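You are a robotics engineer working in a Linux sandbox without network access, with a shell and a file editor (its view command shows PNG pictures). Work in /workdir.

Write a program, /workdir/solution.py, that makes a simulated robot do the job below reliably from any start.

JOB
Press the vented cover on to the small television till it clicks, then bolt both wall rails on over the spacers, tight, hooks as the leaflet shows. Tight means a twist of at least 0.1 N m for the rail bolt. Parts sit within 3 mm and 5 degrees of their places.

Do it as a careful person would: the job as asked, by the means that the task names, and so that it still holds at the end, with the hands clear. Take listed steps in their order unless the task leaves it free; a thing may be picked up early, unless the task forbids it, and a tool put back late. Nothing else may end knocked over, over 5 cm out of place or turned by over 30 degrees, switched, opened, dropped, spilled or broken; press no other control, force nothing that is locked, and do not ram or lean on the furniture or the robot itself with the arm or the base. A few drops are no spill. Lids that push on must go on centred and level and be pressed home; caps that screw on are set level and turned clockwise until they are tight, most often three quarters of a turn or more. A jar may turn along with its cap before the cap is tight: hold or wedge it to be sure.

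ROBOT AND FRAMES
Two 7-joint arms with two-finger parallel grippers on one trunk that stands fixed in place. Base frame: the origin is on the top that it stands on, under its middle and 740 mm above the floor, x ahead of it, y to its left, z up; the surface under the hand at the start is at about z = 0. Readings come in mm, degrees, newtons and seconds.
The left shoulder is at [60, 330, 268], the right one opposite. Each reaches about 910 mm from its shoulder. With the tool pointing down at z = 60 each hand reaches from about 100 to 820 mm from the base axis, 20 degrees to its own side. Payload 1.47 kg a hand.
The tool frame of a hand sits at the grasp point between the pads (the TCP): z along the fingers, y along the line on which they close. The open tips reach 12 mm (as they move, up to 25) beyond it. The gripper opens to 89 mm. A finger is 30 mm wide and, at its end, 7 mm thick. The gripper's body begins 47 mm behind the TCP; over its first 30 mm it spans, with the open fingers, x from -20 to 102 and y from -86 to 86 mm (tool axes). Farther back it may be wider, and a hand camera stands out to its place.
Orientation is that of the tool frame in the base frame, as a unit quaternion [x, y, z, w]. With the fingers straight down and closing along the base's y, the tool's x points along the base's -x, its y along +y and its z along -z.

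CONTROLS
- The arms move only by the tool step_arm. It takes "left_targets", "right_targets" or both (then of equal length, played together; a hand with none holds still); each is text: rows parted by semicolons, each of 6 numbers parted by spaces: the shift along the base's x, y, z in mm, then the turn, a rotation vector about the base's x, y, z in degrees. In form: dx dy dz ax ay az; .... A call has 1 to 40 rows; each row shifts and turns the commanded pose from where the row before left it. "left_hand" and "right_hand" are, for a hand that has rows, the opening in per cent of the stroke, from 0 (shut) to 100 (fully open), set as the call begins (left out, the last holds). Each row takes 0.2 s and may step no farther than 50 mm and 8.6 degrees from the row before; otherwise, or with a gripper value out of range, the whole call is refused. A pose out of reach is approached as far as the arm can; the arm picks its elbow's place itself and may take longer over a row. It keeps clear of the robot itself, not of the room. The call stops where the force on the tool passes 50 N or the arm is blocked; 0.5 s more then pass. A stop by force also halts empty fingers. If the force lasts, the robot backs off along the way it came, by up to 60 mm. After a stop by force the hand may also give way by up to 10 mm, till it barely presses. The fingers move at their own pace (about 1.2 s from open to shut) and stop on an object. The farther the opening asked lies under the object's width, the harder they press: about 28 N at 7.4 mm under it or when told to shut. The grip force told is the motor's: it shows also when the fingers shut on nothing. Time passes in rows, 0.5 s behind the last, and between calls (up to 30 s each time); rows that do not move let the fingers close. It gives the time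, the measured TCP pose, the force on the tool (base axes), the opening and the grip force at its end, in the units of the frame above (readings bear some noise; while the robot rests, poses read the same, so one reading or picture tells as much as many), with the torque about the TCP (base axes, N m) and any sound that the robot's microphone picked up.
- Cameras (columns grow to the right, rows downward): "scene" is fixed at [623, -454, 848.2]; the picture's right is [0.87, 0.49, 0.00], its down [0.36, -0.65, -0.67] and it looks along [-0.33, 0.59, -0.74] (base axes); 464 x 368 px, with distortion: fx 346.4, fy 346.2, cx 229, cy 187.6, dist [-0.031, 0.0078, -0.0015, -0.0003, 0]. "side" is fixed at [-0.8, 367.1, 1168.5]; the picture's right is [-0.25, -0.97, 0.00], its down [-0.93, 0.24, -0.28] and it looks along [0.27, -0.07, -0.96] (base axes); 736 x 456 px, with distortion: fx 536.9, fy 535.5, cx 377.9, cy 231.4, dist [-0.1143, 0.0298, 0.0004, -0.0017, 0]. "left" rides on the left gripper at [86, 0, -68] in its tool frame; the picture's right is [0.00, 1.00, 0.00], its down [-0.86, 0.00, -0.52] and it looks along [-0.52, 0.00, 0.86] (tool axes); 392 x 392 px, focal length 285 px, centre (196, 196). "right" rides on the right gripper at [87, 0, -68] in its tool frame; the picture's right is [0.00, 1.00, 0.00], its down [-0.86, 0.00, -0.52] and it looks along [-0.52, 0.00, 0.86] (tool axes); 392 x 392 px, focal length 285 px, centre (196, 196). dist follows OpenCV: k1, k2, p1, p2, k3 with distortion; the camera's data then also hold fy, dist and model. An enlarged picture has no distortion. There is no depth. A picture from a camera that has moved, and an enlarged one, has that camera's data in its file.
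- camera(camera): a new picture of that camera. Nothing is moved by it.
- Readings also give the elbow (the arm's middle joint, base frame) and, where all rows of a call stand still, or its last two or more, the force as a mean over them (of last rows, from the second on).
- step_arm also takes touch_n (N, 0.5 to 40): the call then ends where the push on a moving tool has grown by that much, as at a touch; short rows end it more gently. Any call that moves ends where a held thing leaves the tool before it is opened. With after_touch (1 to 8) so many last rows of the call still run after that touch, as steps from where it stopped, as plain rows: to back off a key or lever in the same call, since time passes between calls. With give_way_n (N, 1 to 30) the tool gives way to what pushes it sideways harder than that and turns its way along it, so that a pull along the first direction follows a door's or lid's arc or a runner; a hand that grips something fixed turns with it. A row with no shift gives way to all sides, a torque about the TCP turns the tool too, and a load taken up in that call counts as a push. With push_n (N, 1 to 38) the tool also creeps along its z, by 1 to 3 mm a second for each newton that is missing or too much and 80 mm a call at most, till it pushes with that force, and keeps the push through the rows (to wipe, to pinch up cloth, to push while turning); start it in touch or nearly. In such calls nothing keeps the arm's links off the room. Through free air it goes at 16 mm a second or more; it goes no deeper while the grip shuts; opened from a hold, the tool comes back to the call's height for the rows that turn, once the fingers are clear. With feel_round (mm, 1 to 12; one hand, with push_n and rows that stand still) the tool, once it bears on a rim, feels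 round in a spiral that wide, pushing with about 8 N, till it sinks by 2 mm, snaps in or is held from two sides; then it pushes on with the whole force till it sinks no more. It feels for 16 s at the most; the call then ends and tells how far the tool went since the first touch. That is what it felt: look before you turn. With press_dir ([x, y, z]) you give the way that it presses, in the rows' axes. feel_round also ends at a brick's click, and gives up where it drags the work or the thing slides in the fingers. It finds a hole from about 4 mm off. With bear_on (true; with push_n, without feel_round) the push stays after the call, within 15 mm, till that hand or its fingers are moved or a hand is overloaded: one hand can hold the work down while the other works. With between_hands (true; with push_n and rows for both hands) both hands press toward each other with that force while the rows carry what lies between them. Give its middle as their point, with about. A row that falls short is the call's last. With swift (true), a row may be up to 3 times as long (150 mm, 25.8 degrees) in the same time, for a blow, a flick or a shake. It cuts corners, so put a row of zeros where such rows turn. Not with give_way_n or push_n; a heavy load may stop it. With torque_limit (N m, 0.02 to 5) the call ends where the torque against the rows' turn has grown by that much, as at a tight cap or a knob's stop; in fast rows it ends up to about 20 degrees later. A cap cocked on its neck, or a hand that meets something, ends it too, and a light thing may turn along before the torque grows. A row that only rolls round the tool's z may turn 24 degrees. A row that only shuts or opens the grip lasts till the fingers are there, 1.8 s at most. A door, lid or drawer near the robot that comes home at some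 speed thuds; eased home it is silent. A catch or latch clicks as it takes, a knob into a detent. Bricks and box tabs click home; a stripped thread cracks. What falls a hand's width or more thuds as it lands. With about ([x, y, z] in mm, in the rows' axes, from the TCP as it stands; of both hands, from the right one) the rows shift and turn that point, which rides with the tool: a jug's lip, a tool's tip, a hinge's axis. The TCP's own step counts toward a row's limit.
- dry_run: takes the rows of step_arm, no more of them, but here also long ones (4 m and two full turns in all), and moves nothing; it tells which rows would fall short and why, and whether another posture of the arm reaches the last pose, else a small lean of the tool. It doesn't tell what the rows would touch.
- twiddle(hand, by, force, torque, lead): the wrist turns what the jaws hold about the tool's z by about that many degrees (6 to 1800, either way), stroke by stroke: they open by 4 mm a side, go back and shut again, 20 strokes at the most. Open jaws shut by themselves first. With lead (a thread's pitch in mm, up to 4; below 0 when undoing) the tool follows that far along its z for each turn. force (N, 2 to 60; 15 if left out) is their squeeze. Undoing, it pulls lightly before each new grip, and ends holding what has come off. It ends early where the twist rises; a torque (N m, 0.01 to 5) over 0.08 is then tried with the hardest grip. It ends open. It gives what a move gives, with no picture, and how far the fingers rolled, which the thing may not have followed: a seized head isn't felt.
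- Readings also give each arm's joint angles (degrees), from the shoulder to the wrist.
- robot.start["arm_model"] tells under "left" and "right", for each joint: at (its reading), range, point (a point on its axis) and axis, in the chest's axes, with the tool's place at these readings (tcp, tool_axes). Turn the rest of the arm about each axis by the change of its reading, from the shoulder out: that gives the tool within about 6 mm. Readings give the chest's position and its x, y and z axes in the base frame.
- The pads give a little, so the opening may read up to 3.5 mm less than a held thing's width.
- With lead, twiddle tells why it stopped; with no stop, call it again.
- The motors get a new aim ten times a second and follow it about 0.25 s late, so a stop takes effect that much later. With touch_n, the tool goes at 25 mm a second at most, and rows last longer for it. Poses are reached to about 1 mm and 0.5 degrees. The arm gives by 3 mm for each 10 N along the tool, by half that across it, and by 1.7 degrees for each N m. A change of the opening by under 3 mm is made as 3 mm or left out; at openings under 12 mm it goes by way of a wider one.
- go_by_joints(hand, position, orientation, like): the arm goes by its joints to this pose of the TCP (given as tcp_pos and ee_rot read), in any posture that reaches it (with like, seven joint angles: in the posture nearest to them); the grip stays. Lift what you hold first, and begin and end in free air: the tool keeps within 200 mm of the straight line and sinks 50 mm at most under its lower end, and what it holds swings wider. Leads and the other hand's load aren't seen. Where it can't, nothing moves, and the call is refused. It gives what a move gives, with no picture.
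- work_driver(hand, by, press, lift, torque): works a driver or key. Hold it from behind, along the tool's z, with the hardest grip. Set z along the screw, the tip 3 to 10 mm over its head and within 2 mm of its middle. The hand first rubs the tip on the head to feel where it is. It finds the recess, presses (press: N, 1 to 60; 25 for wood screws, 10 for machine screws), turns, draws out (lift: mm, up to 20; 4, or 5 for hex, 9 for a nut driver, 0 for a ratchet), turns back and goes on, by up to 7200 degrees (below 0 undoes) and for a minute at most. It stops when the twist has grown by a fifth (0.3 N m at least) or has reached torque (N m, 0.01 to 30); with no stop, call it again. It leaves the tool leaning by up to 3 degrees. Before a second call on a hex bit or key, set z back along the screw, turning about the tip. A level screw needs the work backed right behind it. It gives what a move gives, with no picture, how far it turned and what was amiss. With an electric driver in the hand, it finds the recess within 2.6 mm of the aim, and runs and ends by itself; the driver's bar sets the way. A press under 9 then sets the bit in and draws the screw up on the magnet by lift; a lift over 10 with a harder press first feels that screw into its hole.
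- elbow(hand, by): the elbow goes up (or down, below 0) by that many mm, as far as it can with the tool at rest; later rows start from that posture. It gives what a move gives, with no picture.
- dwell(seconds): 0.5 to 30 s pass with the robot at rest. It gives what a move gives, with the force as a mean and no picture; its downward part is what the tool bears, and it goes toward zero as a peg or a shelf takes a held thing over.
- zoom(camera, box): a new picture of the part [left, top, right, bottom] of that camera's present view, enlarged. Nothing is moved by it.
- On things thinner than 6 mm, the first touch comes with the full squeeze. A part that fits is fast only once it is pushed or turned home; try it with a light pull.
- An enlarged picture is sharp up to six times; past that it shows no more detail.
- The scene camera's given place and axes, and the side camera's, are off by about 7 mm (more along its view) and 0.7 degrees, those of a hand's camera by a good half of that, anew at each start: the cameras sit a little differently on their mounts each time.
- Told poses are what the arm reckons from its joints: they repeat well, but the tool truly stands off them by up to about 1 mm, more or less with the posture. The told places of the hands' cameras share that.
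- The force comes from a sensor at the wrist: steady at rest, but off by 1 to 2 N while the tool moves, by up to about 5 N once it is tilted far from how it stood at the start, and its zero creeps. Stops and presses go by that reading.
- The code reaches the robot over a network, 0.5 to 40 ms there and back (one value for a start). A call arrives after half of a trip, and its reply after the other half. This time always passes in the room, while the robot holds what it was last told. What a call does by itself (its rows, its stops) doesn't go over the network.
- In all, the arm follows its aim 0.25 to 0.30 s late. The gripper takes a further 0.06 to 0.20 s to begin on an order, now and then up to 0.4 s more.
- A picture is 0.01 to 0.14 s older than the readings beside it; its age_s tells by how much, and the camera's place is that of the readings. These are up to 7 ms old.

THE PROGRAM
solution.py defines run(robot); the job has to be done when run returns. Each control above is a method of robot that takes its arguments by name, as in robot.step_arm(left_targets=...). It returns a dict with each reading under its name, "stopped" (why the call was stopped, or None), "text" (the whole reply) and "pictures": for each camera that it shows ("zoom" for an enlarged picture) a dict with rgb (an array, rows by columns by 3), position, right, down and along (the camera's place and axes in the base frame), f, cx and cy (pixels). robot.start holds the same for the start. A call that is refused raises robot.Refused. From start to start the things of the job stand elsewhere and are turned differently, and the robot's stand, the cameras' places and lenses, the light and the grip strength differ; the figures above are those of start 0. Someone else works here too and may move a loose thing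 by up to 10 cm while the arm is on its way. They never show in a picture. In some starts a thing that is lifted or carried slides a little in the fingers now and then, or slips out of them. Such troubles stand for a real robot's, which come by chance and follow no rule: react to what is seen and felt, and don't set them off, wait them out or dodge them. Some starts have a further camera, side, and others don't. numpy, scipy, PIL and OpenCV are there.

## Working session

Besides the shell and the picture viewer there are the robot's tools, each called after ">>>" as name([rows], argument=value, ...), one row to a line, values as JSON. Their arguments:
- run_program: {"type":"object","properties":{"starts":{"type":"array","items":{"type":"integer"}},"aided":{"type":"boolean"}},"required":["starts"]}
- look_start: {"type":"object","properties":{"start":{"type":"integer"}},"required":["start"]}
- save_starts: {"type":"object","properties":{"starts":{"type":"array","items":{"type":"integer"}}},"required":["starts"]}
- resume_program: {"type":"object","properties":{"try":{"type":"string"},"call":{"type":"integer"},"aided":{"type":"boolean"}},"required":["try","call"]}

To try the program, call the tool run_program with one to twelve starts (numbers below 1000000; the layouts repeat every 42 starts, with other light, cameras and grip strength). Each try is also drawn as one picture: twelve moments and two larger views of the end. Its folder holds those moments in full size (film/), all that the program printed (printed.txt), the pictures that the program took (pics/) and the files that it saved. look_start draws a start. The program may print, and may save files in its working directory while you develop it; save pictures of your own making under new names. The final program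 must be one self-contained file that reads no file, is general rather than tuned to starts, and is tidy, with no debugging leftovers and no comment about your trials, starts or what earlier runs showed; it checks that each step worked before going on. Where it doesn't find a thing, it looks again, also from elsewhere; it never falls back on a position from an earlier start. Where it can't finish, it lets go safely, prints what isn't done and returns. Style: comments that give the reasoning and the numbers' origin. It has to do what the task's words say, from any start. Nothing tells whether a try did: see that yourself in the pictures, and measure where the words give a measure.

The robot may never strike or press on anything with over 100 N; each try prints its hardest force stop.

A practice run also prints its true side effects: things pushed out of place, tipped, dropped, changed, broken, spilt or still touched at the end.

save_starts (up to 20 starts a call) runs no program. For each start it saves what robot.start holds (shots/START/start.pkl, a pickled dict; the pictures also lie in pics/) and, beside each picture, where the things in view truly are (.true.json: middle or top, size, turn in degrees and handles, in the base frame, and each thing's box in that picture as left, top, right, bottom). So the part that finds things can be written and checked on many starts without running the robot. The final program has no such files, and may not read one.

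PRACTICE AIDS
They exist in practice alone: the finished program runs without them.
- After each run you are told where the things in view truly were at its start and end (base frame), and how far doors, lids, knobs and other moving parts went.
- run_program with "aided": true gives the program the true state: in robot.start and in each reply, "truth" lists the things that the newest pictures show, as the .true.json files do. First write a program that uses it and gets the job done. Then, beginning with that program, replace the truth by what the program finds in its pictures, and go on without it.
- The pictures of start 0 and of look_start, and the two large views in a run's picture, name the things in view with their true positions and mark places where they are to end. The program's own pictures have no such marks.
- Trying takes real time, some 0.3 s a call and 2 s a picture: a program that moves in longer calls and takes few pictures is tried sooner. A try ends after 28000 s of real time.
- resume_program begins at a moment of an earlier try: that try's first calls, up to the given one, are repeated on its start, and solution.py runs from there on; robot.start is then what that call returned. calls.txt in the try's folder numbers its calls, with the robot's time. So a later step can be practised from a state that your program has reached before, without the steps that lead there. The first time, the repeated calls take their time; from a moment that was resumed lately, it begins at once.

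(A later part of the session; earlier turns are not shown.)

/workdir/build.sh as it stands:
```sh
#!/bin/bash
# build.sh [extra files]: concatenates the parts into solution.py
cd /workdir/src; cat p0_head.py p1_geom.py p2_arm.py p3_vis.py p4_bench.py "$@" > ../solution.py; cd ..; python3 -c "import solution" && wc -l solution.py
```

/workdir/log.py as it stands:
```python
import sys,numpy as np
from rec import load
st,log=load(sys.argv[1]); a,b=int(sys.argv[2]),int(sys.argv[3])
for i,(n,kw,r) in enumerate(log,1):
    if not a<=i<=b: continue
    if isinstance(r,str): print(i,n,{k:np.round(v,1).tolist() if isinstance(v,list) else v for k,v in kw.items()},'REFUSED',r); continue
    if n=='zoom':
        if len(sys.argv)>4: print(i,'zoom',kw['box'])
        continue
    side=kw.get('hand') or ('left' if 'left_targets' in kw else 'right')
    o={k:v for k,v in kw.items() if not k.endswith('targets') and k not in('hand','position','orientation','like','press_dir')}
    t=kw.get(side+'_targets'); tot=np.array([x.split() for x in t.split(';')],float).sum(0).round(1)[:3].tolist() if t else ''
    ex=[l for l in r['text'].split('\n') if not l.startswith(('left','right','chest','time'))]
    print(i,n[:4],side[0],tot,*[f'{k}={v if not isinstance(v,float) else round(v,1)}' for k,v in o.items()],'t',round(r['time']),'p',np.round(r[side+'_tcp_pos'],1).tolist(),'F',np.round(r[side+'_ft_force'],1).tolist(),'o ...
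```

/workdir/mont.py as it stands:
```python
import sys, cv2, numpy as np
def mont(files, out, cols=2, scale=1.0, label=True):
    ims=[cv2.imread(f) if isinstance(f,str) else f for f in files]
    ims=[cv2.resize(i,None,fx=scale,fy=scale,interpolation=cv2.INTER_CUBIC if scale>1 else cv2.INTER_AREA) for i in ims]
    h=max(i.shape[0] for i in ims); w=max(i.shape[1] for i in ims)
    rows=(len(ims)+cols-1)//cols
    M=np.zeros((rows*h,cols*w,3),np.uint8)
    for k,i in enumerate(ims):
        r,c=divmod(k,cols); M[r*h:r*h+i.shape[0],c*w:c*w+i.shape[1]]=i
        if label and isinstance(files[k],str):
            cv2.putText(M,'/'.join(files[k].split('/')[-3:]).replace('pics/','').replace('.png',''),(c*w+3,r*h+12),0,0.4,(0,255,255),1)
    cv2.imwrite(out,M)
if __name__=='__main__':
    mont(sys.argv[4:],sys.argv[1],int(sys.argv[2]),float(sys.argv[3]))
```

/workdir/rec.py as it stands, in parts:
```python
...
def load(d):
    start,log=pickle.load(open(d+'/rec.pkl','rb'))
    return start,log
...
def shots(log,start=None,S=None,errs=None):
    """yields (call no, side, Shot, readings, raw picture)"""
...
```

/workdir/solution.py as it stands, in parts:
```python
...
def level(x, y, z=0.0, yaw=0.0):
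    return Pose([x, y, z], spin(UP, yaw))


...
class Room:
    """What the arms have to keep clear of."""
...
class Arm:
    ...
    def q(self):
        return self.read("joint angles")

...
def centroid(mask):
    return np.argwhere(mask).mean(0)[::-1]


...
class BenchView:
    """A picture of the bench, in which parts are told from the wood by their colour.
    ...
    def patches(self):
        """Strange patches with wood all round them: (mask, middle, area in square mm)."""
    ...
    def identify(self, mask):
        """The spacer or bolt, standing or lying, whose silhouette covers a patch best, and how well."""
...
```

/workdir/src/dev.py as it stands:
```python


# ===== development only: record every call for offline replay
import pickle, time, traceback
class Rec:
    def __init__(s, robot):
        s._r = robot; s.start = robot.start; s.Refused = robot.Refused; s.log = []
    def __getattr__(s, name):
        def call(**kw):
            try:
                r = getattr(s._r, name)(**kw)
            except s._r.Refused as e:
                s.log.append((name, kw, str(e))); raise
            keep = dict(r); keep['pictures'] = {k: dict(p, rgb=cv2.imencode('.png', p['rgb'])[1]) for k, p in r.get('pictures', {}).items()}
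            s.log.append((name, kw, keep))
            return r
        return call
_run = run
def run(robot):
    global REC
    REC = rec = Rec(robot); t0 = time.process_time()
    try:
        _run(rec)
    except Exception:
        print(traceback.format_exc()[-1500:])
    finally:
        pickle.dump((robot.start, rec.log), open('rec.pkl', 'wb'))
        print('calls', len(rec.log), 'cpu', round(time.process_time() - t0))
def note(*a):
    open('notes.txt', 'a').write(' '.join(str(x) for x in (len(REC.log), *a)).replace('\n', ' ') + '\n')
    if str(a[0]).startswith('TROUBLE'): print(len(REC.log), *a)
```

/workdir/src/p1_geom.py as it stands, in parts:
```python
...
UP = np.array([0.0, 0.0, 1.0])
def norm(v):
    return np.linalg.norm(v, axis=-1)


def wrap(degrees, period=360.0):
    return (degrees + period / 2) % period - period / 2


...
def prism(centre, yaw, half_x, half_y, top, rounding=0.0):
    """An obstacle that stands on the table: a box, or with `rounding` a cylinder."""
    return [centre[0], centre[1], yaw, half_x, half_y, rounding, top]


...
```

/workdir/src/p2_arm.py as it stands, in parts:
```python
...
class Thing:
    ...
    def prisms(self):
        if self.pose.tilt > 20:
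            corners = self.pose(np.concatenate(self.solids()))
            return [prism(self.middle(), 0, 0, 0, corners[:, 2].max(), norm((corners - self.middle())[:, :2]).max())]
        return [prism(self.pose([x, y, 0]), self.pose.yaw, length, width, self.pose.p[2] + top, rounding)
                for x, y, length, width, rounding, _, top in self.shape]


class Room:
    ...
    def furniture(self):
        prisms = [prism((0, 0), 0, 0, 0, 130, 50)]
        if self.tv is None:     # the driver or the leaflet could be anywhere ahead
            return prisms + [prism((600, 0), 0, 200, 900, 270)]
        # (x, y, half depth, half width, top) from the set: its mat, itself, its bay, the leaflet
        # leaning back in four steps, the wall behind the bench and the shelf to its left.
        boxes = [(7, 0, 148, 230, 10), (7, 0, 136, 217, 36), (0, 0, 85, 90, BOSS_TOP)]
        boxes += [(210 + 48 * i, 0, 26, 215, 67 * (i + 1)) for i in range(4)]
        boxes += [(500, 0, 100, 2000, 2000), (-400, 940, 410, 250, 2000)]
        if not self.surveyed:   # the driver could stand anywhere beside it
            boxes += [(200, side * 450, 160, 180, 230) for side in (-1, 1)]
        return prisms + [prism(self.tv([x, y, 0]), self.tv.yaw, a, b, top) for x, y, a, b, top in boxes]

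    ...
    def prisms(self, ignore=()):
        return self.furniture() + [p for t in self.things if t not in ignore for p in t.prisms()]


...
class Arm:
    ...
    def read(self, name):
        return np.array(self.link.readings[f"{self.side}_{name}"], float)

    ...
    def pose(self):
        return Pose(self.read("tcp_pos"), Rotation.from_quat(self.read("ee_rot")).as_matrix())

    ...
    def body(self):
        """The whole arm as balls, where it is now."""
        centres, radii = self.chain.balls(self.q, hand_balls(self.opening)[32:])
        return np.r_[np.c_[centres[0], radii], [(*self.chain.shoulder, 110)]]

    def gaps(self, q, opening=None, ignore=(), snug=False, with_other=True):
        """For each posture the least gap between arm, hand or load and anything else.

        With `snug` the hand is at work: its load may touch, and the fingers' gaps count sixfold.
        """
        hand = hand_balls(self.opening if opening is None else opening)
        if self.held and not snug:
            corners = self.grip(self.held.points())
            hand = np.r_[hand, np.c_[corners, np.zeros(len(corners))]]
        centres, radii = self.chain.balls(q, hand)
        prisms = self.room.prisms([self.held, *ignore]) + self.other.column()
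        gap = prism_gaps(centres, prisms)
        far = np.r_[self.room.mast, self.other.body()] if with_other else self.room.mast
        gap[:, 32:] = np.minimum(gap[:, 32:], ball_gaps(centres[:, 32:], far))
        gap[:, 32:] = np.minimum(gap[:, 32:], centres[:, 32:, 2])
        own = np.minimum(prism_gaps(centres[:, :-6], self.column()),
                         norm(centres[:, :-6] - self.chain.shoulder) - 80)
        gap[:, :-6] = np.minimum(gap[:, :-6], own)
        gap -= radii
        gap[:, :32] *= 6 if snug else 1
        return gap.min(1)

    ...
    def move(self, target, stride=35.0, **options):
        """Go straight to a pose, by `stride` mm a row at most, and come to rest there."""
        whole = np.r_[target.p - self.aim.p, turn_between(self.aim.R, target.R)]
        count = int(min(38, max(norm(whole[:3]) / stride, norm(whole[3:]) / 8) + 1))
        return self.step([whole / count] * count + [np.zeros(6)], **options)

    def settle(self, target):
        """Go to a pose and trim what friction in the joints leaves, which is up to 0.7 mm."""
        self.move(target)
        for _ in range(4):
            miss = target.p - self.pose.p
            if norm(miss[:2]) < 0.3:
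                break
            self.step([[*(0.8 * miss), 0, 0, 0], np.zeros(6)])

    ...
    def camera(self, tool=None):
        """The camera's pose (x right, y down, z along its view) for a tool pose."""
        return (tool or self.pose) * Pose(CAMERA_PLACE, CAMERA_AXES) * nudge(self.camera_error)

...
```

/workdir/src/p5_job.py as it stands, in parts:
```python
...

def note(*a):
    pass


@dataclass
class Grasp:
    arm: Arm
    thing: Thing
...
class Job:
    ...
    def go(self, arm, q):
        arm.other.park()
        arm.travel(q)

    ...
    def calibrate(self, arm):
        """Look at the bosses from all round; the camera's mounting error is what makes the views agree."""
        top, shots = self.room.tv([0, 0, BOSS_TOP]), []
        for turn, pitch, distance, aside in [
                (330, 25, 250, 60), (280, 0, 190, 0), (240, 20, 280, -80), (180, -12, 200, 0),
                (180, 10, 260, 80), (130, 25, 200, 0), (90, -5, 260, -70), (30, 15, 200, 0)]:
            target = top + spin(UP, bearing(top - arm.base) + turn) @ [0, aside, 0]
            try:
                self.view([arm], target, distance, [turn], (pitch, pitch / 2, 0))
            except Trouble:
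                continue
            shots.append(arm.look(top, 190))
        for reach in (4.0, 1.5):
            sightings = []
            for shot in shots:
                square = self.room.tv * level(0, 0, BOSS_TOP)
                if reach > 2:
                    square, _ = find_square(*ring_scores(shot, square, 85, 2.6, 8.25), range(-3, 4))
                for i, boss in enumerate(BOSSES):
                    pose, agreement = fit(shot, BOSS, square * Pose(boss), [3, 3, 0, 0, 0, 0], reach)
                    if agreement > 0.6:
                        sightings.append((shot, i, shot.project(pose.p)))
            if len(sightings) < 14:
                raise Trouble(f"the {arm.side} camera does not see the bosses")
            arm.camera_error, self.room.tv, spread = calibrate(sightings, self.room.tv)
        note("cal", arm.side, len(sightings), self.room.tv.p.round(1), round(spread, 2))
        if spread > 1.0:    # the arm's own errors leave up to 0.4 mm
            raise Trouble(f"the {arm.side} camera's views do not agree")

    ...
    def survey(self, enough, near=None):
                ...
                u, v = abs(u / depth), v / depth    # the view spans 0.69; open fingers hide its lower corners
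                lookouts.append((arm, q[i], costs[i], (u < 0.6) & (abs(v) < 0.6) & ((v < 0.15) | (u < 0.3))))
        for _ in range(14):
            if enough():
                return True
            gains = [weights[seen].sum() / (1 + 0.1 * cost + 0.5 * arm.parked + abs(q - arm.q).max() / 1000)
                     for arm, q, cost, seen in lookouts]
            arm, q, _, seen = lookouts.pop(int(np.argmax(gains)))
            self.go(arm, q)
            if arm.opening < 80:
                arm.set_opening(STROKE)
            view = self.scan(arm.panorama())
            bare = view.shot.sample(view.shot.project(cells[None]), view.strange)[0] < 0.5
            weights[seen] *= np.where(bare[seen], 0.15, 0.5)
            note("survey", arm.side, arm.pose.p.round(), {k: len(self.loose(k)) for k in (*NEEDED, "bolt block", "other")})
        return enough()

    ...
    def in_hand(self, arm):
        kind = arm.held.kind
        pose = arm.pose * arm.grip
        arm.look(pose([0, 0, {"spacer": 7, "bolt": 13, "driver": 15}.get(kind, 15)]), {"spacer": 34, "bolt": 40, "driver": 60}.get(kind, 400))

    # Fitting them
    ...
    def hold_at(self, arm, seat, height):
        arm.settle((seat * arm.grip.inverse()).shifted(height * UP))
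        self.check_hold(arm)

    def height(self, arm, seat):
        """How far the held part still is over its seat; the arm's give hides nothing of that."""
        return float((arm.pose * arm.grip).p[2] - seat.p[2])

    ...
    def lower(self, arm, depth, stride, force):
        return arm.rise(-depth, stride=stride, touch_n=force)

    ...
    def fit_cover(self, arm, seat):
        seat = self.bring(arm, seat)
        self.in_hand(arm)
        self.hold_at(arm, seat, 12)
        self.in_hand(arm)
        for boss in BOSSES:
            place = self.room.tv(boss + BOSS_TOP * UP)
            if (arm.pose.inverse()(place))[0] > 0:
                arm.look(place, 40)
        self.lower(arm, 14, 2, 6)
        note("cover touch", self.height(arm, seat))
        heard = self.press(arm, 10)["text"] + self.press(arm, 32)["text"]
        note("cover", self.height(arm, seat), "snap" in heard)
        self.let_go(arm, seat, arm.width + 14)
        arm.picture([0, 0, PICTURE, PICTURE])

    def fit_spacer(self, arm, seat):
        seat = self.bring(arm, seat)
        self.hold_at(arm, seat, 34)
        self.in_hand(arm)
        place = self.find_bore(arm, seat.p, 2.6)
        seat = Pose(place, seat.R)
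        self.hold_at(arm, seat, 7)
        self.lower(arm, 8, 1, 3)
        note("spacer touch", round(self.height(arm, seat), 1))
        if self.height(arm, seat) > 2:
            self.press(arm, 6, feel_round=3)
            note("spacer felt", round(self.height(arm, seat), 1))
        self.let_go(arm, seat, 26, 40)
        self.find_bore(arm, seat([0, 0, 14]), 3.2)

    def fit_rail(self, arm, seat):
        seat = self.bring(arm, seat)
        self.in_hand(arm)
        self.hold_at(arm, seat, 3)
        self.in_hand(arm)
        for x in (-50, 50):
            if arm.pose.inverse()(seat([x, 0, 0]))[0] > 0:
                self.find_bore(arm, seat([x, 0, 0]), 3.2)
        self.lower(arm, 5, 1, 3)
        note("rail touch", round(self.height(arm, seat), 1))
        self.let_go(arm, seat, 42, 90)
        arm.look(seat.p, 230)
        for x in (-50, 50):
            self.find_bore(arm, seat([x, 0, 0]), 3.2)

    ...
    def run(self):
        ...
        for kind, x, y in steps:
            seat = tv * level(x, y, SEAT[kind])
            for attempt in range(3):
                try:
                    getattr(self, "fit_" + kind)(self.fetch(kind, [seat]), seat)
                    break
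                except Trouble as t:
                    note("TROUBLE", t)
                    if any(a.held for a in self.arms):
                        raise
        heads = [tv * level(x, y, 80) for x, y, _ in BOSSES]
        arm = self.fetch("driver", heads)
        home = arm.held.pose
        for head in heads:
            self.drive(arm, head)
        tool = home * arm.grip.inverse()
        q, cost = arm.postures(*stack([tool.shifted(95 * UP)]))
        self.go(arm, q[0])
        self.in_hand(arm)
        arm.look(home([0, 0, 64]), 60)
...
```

View /workdir/v/a.png

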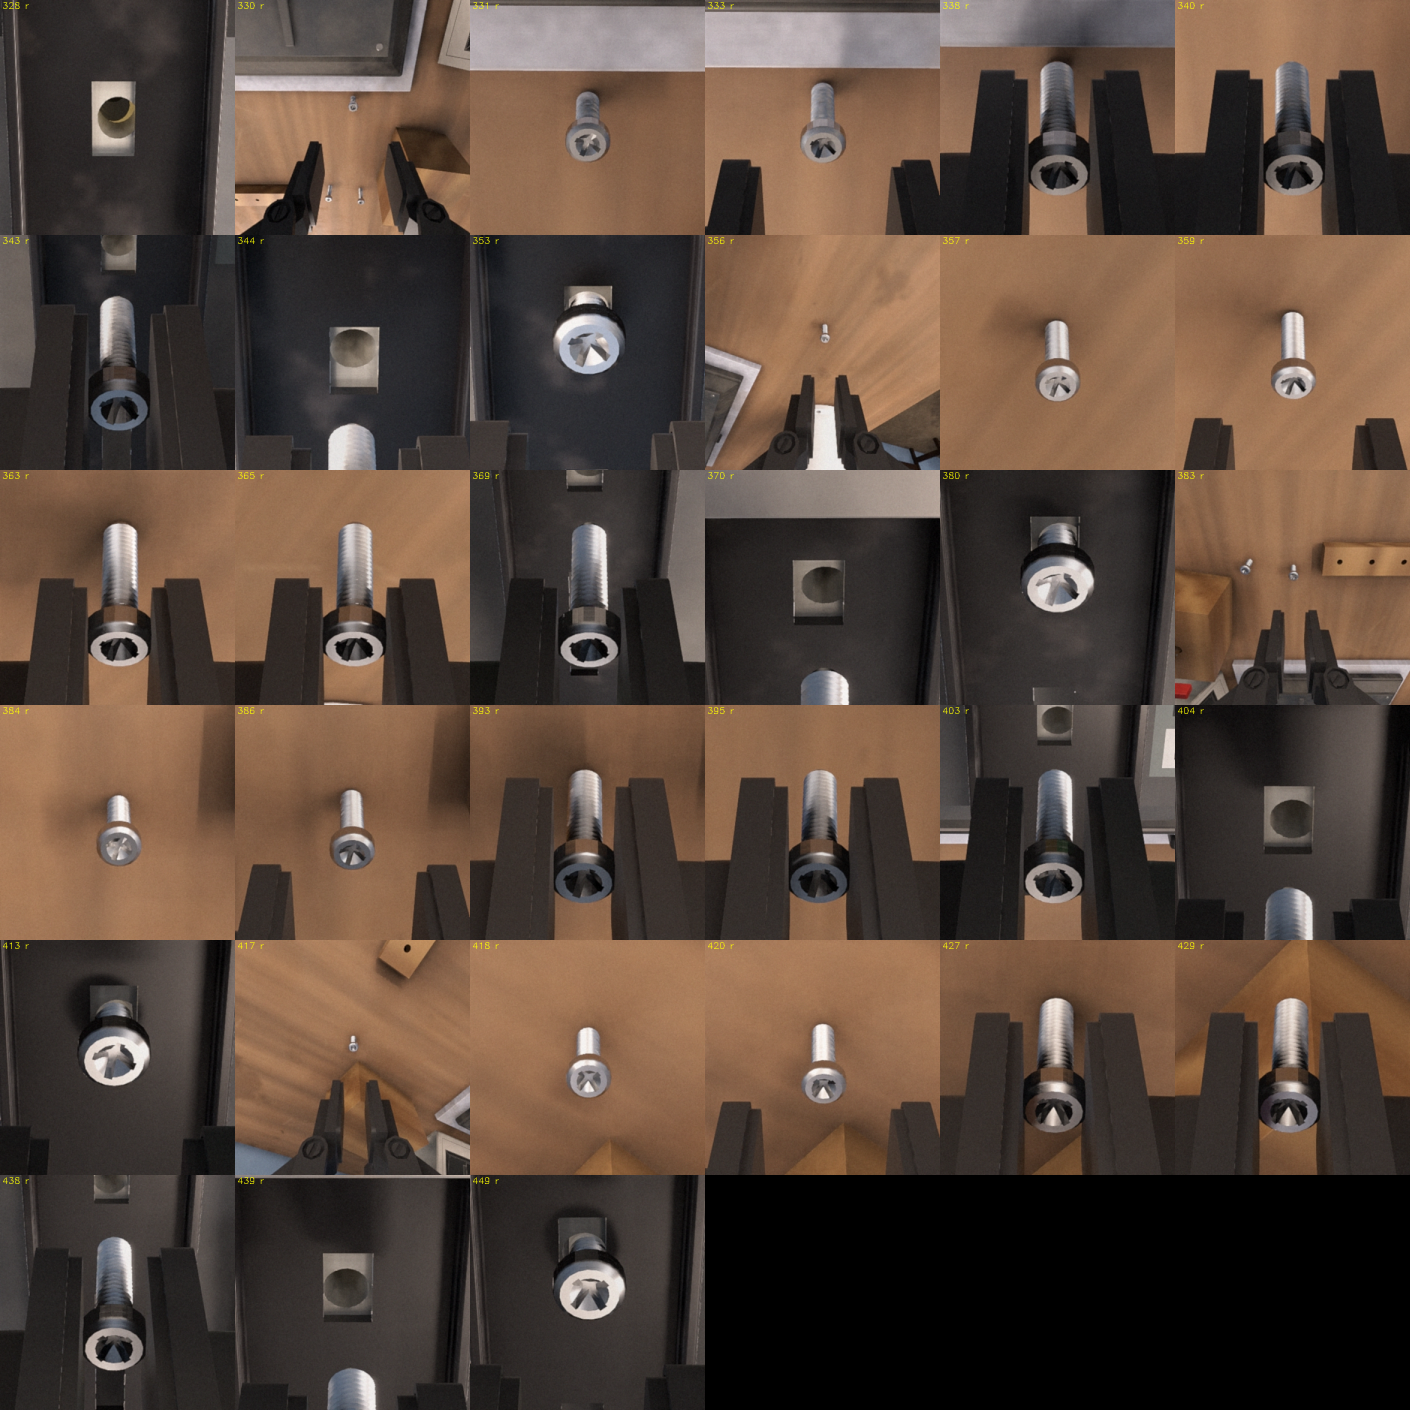

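```bash
cd /workdir; python3 log.py runs/015_start3 278 296; python3 log.py runs/015_start3 234 238; python3 rec.py runs/015_start3 6 0.6 "range(140,328)"
```

```text
278 step r [0.0, 0.0, 0.0] right_hand=0.0 t 302 p [355.8, -546.3, 25.8] F [-0.2, -0.5, 0.6] o 34.0
280 step r [0.0, 0.0, 140.0] t 304 p [356.2, -546.6, 166.1] F [0.1, -0.3, -1.5] o 34.0
282 go_b r  t 305 p [416.7, -340.2, 152.8] F [0.0, -0.6, -1.1] o 34.0
283 go_b r  t 307 p [351.4, -140.7, 139.5] F [0.0, -0.5, -1.3] o 34.0
285 step r [0.0, 0.0, -42.0] t 308 p [352.2, -140.6, 100.6] F [-0.1, -1.1, 4.0] o 34.0
286 step r [-0.7, -0.2, -2.2] t 309 p [352.4, -140.3, 100.3] F [-0.4, -1.8, 7.5] o 34.0
287 step r [-0.9, -0.4, -2.0] t 310 p [352.4, -140.4, 100.2] F [-1.5, -1.5, 12.1] o 34.0
288 step r [-0.9, -0.3, -1.9] t 311 p [352.5, -140.3, 100.2] F [-1.3, -2.2, 15.8] o 34.0
289 step r [-0.9, -0.4, -1.9] t 312 p [352.5, -140.2, 100.2] F [-1.1, -3.1, 19.8] o 34.0
292 step r [0.0, 0.0, -5.0] touch_n=3 t 313 p [352.4, -140.2, 100.3] F [-0.5, -0.7, 1.7] o 34.0 stopped in row 3 (right hand): the force on the tool changed by as much as was asked; the commanded pose now l
293 step r [0.0, 0.0, 0.0] right_hand=47.3 t 314 p [352.4, -140.2, 100.2] F [0.0, -0.3, 0.8] o 42.5
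294 step r [0.0, 0.0, 90.0] t 316 p [351.9, -140.7, 190.2] F [0.0, -0.3, 0.5] o 42.5
234 step l [0.1, -0.2, -26.6] t 239 p [300.7, -140.4, 93.3] F [0.0, -0.1, -0.2] o 15.7
235 step l [0.0, 0.0, -8.0] touch_n=3 t 241 p [300.7, -140.1, 90.2] F [-0.1, 0.1, 0.1] o 15.7 stopped in row 7 (left hand): the force on the tool changed by as much as was asked; the commanded pose now li
236 step l [0.0, 0.0, 0.0] push_n=6 feel_round=3 t 249 p [301.6, -140.3, 86.3] F [0.1, 0.5, 1.0] o 15.7 the left tool went since the first touch: [0.7, -0.1, -3.8] stopped in row 4 (left hand): it sank and bears again, or is held from two sides; the commanded pose is now th
237 step l [0.0, 0.0, 0.0] left_hand=29.3 t 250 p [301.5, -140.2, 86.2] F [0.1, 0.0, -0.2] o 25.6
238 step l [0.0, 0.0, 40.0] t 252 p [302.0, -140.5, 125.9] F [0.0, 0.0, -0.1] o 25.6
60
```

View /workdir/v/a.png

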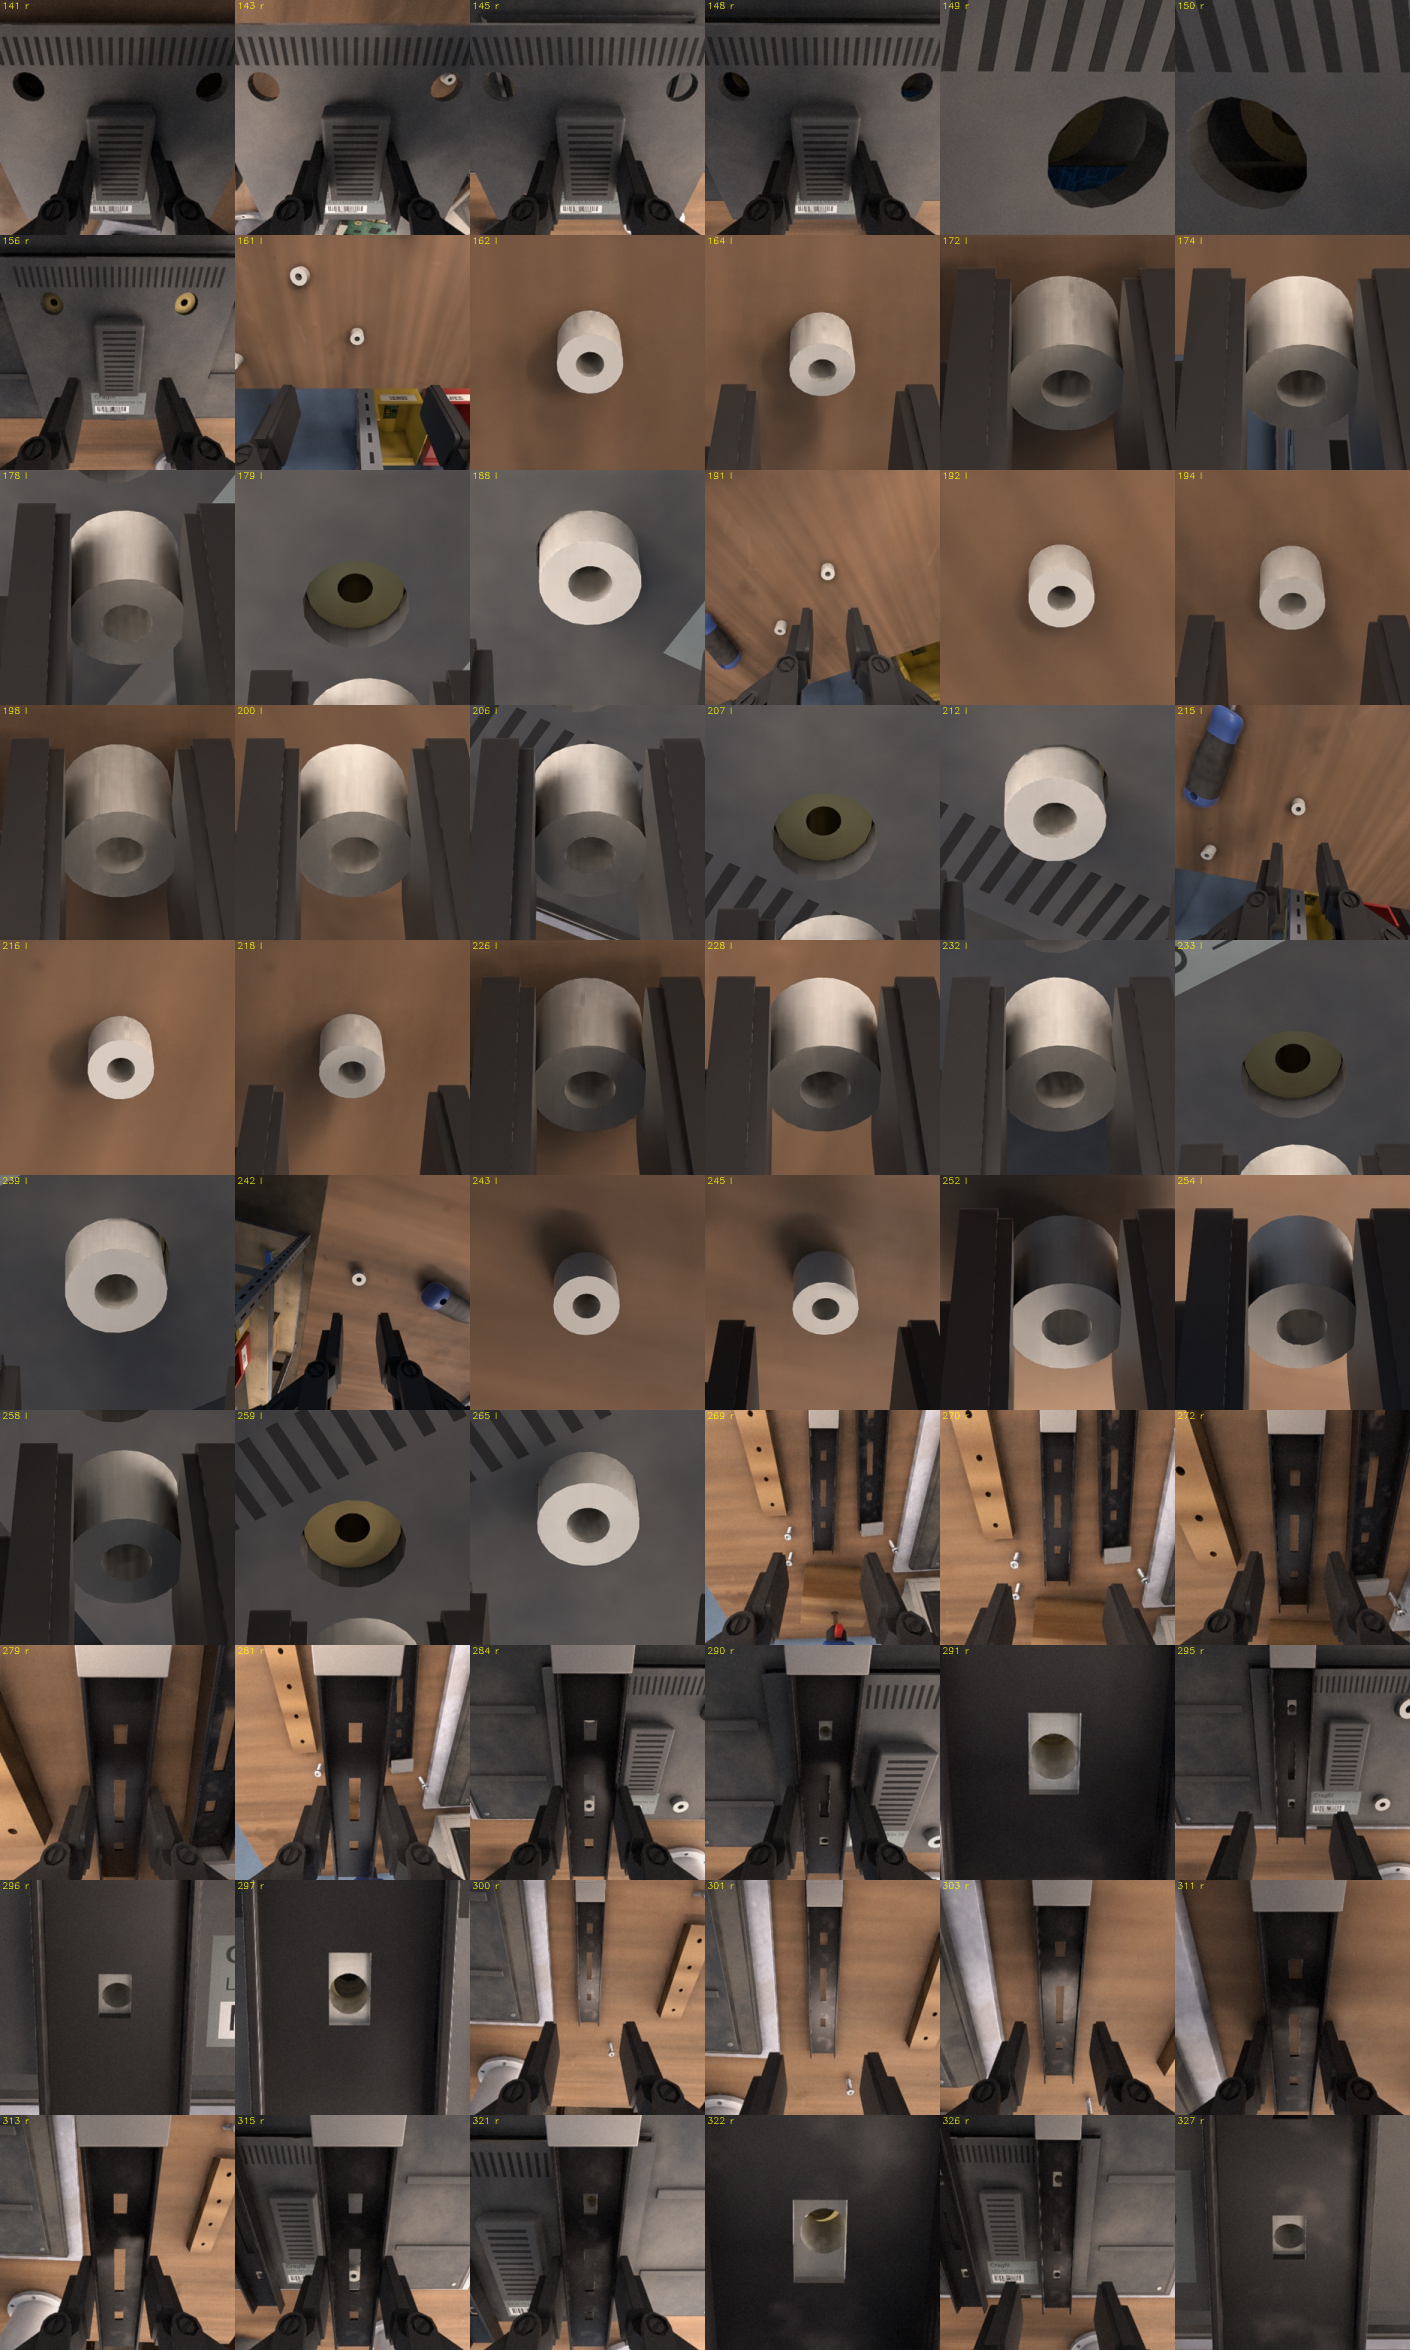

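```bash
cd /workdir; cat > /tmp/d.py <<'E'
import sys; sys.path.insert(0,'/workdir')
from rec import *
for d in ('runs/015_start14','runs/015_start18'):
    st,log=load(d); rd=dict(st)
    for i,(n,kw,r) in enumerate(log,1):
        if isinstance(r,str):
            s=kw['hand']; o='left' if s=='right' else 'right'
            print(d,i,s,'from',rd[s+'_tcp_pos'],rd[s+'_joint angles'],'to',np.round(kw['position']),np.round(kw['like']),'other',rd[o+'_tcp_pos'],rd[o+'_joint angles'])
        else: rd.update(r)
E
python3 /tmp/d.py; cat runs/015_start14/notes.txt runs/015_start18/notes.txt | cut -c1-150
cat > replay.py <<'E'
"""offline helpers: rebuild calibration, panoramas from a recorded run"""
import re,sys,glob
import solution as S
from solution import *
from rec import *
def calib(d):
    errs={};tv=None
    for l in open(d+'/notes.txt'):
        m=re.search(r'cal (\w+) .*? err (.*) tv (.*)',l)
        if m: errs[m[1]]=np.array(eval(m[2])); tv=level(*eval(m[3]))
    return errs,tv
def stitch(q):
    t=[s.rgb.astype(np.float32) for s in q]
    t[1]*=t[0][:,-2:].sum()/t[1][:,:2].sum(); t[3]*=t[2][:,-2:].sum()/t[3][:,:2].sum()
    a,b=np.hstack(t[:2]),np.hstack(t[2:]); b*=a[-2:].sum()/b[:2].sum()
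    return replace(q[0],rgb=np.vstack([a,b]))
def allshots(d):
    st,log=load(d); errs,tv=calib(d)
    errs={s:errs.get(s,np.zeros(6)) for s in('left','right')}
    return st,log,tv,list(shots(log,st,S,errs))
def panos(d):
    st,log,tv,SS=allshots(d)
    return tv,[(i,side,stitch([x[2] for x in SS[k:k+4]])) for k,(i,side,shot,rd,raw) in enumerate(SS) if log[i-1][1]['box']==[0,0,196,196]]
E
python3 - <<'E'
from replay import *
from mont import mont
tv,P=panos('runs/015_start3'); room=Room(); room.tv=level(350.3,-190.5)
ims=[]
for i,side,shot in P[:6]:
    v=BenchView(shot,room); im=np.clip(shot.rgb,0,255).astype(np.uint8)[...,::-1].copy()
    for m,c,a in v.patches():
        t,sc=v.identify(m) if 60<a<520 else (None,0)
        px=centroid(m).astype(int); cv2.putText(im,f"{a:.0f} {t.kind if t else ''} {sc:.2f}",px+[8,0],0,0.6,(0,255,0),1)
    ims.append(im)
mont(ims,'v/a.png',3,0.7)
E
```

```text
runs/015_start14 59 left from [265.7, -135.3, 436.8] [63.6, -16.3, 2.2, 111.6, 0.8, 53.7, -0.6] to [ 181. -275.  425.] [79. 24. -0. 56.  0. 88. -0.] other [124.7, -571.3, 450.1] [-74.2, -37.4, -0.5, 112.3, -0.2, 105.2, 0.4]
runs/015_start18 97 right from [414.3, -28.8, 452.1] [35.3, -2.7, 0.6, 84.5, 8.4, 93.1, -55.2] to [ 56. 210. 425.] [ 86.  16.  -2.  66.  13.  97. -83.] other [287.3, 436.0, 449.8] [-24.0, -37.4, -0.6, 112.4, -0.4, 104.9, 0.2]
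26 cal right 32 [299.6 110.2   0. ] 0.1
46 cal left 32 [299.7 109.7   0. ] 0.11
52 survey left [358. 601. 426.] {'cover': 1, 'spacer': 1, 'rail': 0, 'bolt': 0, 'driver': 0, 'bolt block': 0, 'other': 0}
58 survey left [ 266. -135.  437.] {'cover': 1, 'spacer': 1, 'rail': 1, 'bolt': 4, 'driver': 1, 'bolt block': 1, 'other': 0}
23 cal right 32 [349.5 -90.2   0. ] 0.41
42 cal left 32 [349.8 -89.9   0. ] 0.26
47 survey left [ 269. -334.  436.] {'cover': 0, 'spacer': 0, 'rail': 2, 'bolt': 1, 'driver': 0, 'bolt block': 1, 'other': 0}
53 survey left [506. 331. 426.] {'cover': 1, 'spacer': 0, 'rail': 2, 'bolt': 1, 'driver': 0, 'bolt block': 1, 'other': 1}
58 survey left [337. 280. 425.] {'cover': 1, 'spacer': 1, 'rail': 2, 'bolt': 1, 'driver': 0, 'bolt block': 1, 'other': 1}
64 survey left [ 154. -332.  436.] {'cover': 1, 'spacer': 1, 'rail': 2, 'bolt': 1, 'driver': 0, 'bolt block': 1, 'other': 1}
72 survey right [ 363. -365.  437.] {'cover': 1, 'spacer': 1, 'rail': 2, 'bolt': 1, 'driver': 1, 'bolt block': 1, 'other': 1}
78 survey right [154. 152. 437.] {'cover': 1, 'spacer': 1, 'rail': 2, 'bolt': 1, 'driver': 1, 'bolt block': 1, 'other': 1}
83 survey right [384. 296. 437.] {'cover': 1, 'spacer': 1, 'rail': 2, 'bolt': 1, 'driver': 1, 'bolt block': 1, 'other': 1}
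89 survey right [ 505. -382.  425.] {'cover': 1, 'spacer': 1, 'rail': 2, 'bolt': 1, 'driver': 1, 'bolt block': 1, 'other': 1}
94 survey right [ 212. -603.  425.] {'cover': 1, 'spacer': 1, 'rail': 2, 'bolt': 1, 'driver': 1, 'bolt block': 1, 'other': 1}
```

View /workdir/v/a.png

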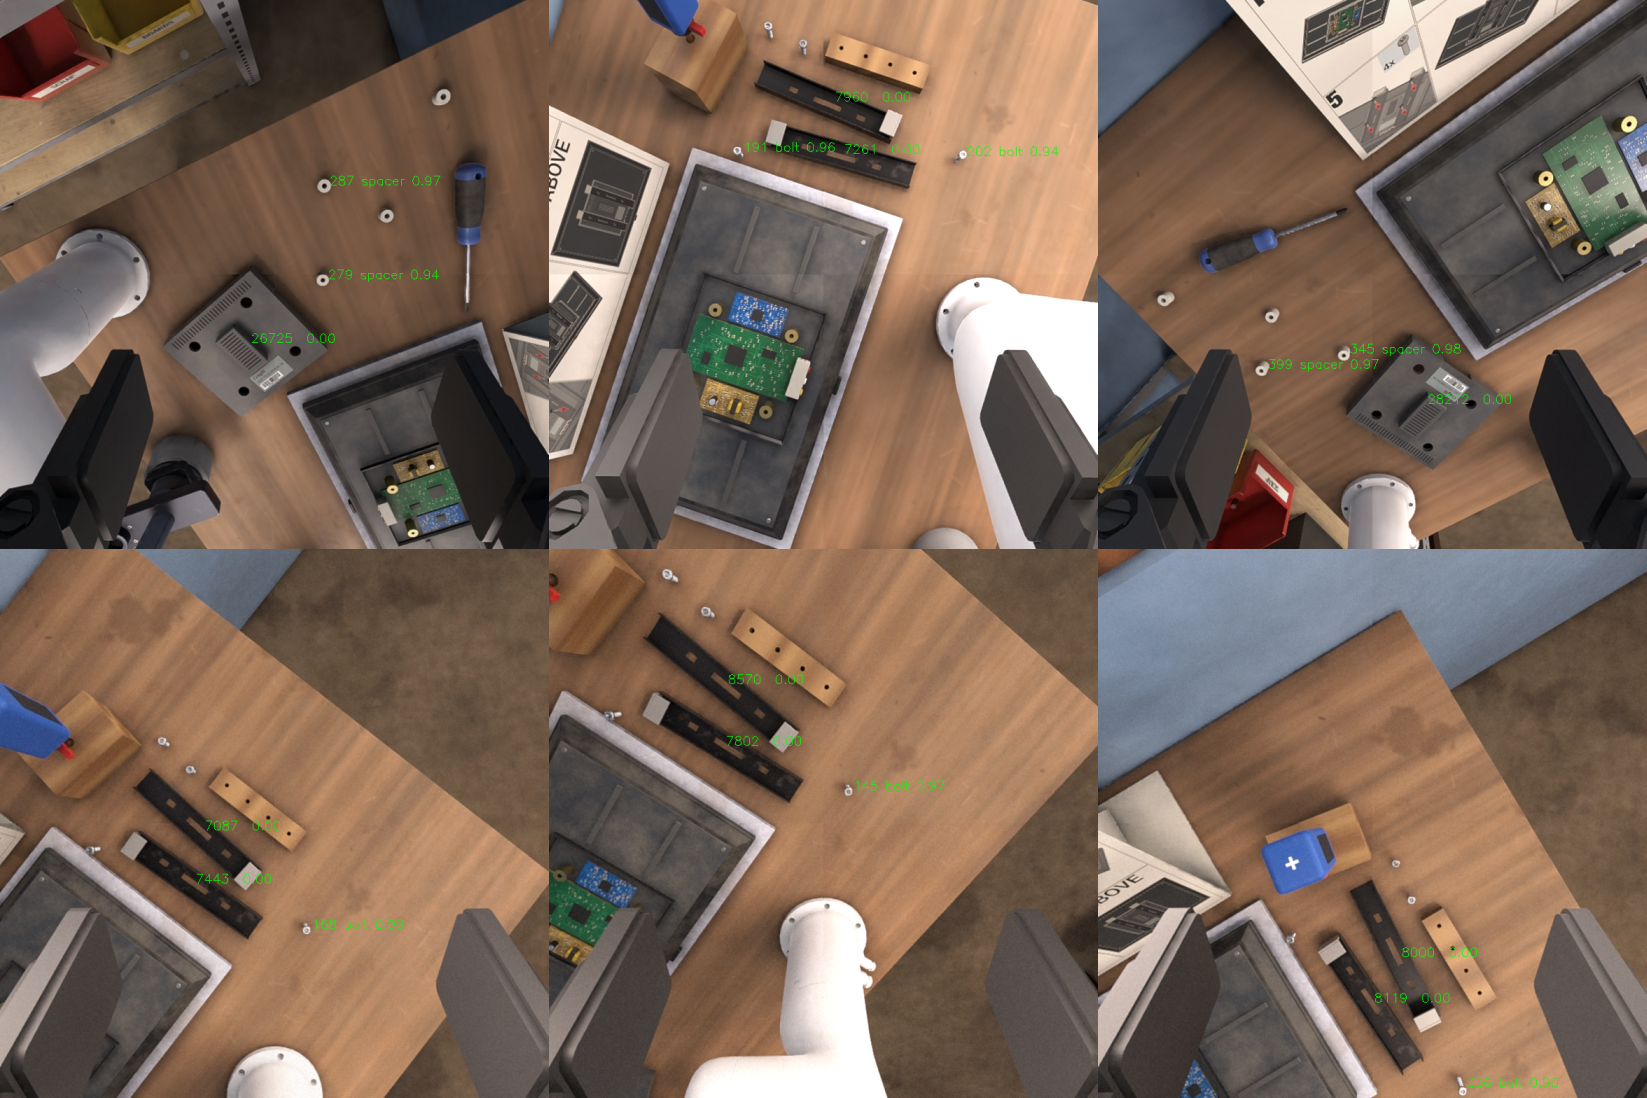

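```bash
cd /workdir; python3 - <<'E'
p='src/p2_arm.py'; s=open(p).read()
s=s.replace("""        if not self.surveyed:   # the driver could stand anywhere beside it
            boxes += [(200, side * 450, 160, 180, 230) for side in (-1, 1)]
""","")
s=s.replace("""        return self.furniture() + [p for t in self.things if t not in ignore for p in t.prisms()]
""","""        prisms = self.furniture() + [p for t in self.things if t not in ignore for p in t.prisms()]
        if self.tv and not self.surveyed:   # the driver could stand anywhere beside the set
            prisms += [prism(self.tv([200, side * 450, 0]), self.tv.yaw, 160, 180, 230) for side in (-1, 1)]
        return prisms
""")
s=s.replace("""        far = np.r_[self.room.mast, self.other.body()] if with_other else self.room.mast
""","""        # The robot refuses ways that come near the other shoulder and the arm folded over it.
        far = np.r_[self.room.mast, [(*(self.other.chain.shoulder + z * UP), 170) for z in (0, 120, 240)]]
        far = np.r_[far, self.other.body()] if with_other else far
""")
s=s.replace("""        return np.r_[np.c_[centres[0], radii], [(*self.chain.shoulder, 110)]]""","""        return np.c_[centres[0], radii + 25]""")
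s=s.replace("""        self.move(target)
        for _ in range(4):
            miss = target.p - self.pose.p
            if norm(miss[:2]) < 0.3:
                break
""","""        self.move(target)
        for _ in range(3):
            miss = target.p - self.pose.p
            if norm(miss[:2]) < 0.4 or abs(miss[2]) > 2:
                break
""")
open(p,'w').write(s)
p='src/p5_job.py'; s=open(p).read()
s=s.replace("""        note("cal", arm.side, len(sightings), self.room.tv.p.round(1), round(spread, 2))""","""        note("cal", arm.side, len(sightings), round(spread, 2), "err", arm.camera_error.round(3).tolist(), "tv", np.r_[self.room.tv.p, self.room.tv.yaw].round(2).tolist())""")
s=s.replace("""            self.go(arm, q)
            if arm.opening < 80:""","""            try:
                self.go(arm, q)
            except Trouble as t:
                note("TROUBLE lookout", t)
                continue
            if arm.opening < 80:""")
s=s.replace("""{"spacer": 34, "bolt": 40, "driver": 60}.get(kind, 400))
""","""{"spacer": 40, "bolt": 46, "driver": 70}.get(kind, 400))
        peek(arm)
""")
s=s.replace("def note(*a):\n    pass\n","def note(*a):\n    pass\n\n\ndef peek(*a):\n    pass\n")
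s=s.replace("""        note("cover", self.height(arm, seat), "snap" in heard)
""","""        note("cover", self.height(arm, seat), "snap" in heard)
""")
s=s.replace("self.hold_at(arm, seat, 3)\n","self.hold_at(arm, seat, 10)\n").replace("self.lower(arm, 5, 1, 3)","self.lower(arm, 12, 1, 3)")
s=s.replace("self.hold_at(arm, seat, 7)\n        self.lower(arm, 8, 1, 3)","self.hold_at(arm, seat, 12)\n        self.lower(arm, 13, 1, 3)")
s=s.replace("""                    if any(a.held for a in self.arms):
                        raise
""","""                    if any(a.held for a in self.arms):
                        raise
                    peek(None)
""")
open(p,'w').write(s)
E
cat >> src/dev.py <<'E'
NAMES = {'spacer': 'rail spacer', 'bolt': 'rail bolt', 'rail': 'short wall rail', 'cover': 'vented cover', 'driver': 'electric cross screwdriver'}
def peek(arm):
    """aided runs only: log the true pose of the held thing against the believed one"""
    if 'truth' not in REC.start: return
    if arm is None or arm.held is None:
        T = REC._r.camera(camera='scene')['truth']; T = T['things'] if isinstance(T, dict) else T
        note('truth', [(t['name'][-8:], t['centre'], t['yaw'], t.get('tilt')) for t in T]); return
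    T = REC._r.camera(camera=arm.side)['truth']; T = T['things'] if isinstance(T, dict) else T
    k = arm.held.kind; pose = arm.pose * arm.grip
    mid = pose([0, 0, {'spacer': 7, 'bolt': 13, 'rail': 13, 'cover': 19.5, 'driver': 153}[k]])
    c = [t for t in T if t['name'] == NAMES[k]]
    if not c: note('peek', k, 'unseen'); return
    t = min(c, key=lambda t: norm(t['centre'] - mid))
    note('peek', k, 'off(tool)', ((t['centre'] - mid) @ arm.pose.R).round(1), 'tilt', t.get('tilt'), round(pose.tilt, 1), 'yaw', round(wrap(t['yaw'] - pose.yaw, 90)) if k in ('rail', 'cover', 'driver') else '')
E
./build.sh p5_job.py dev.py
```

```text
1498 solution.py
```

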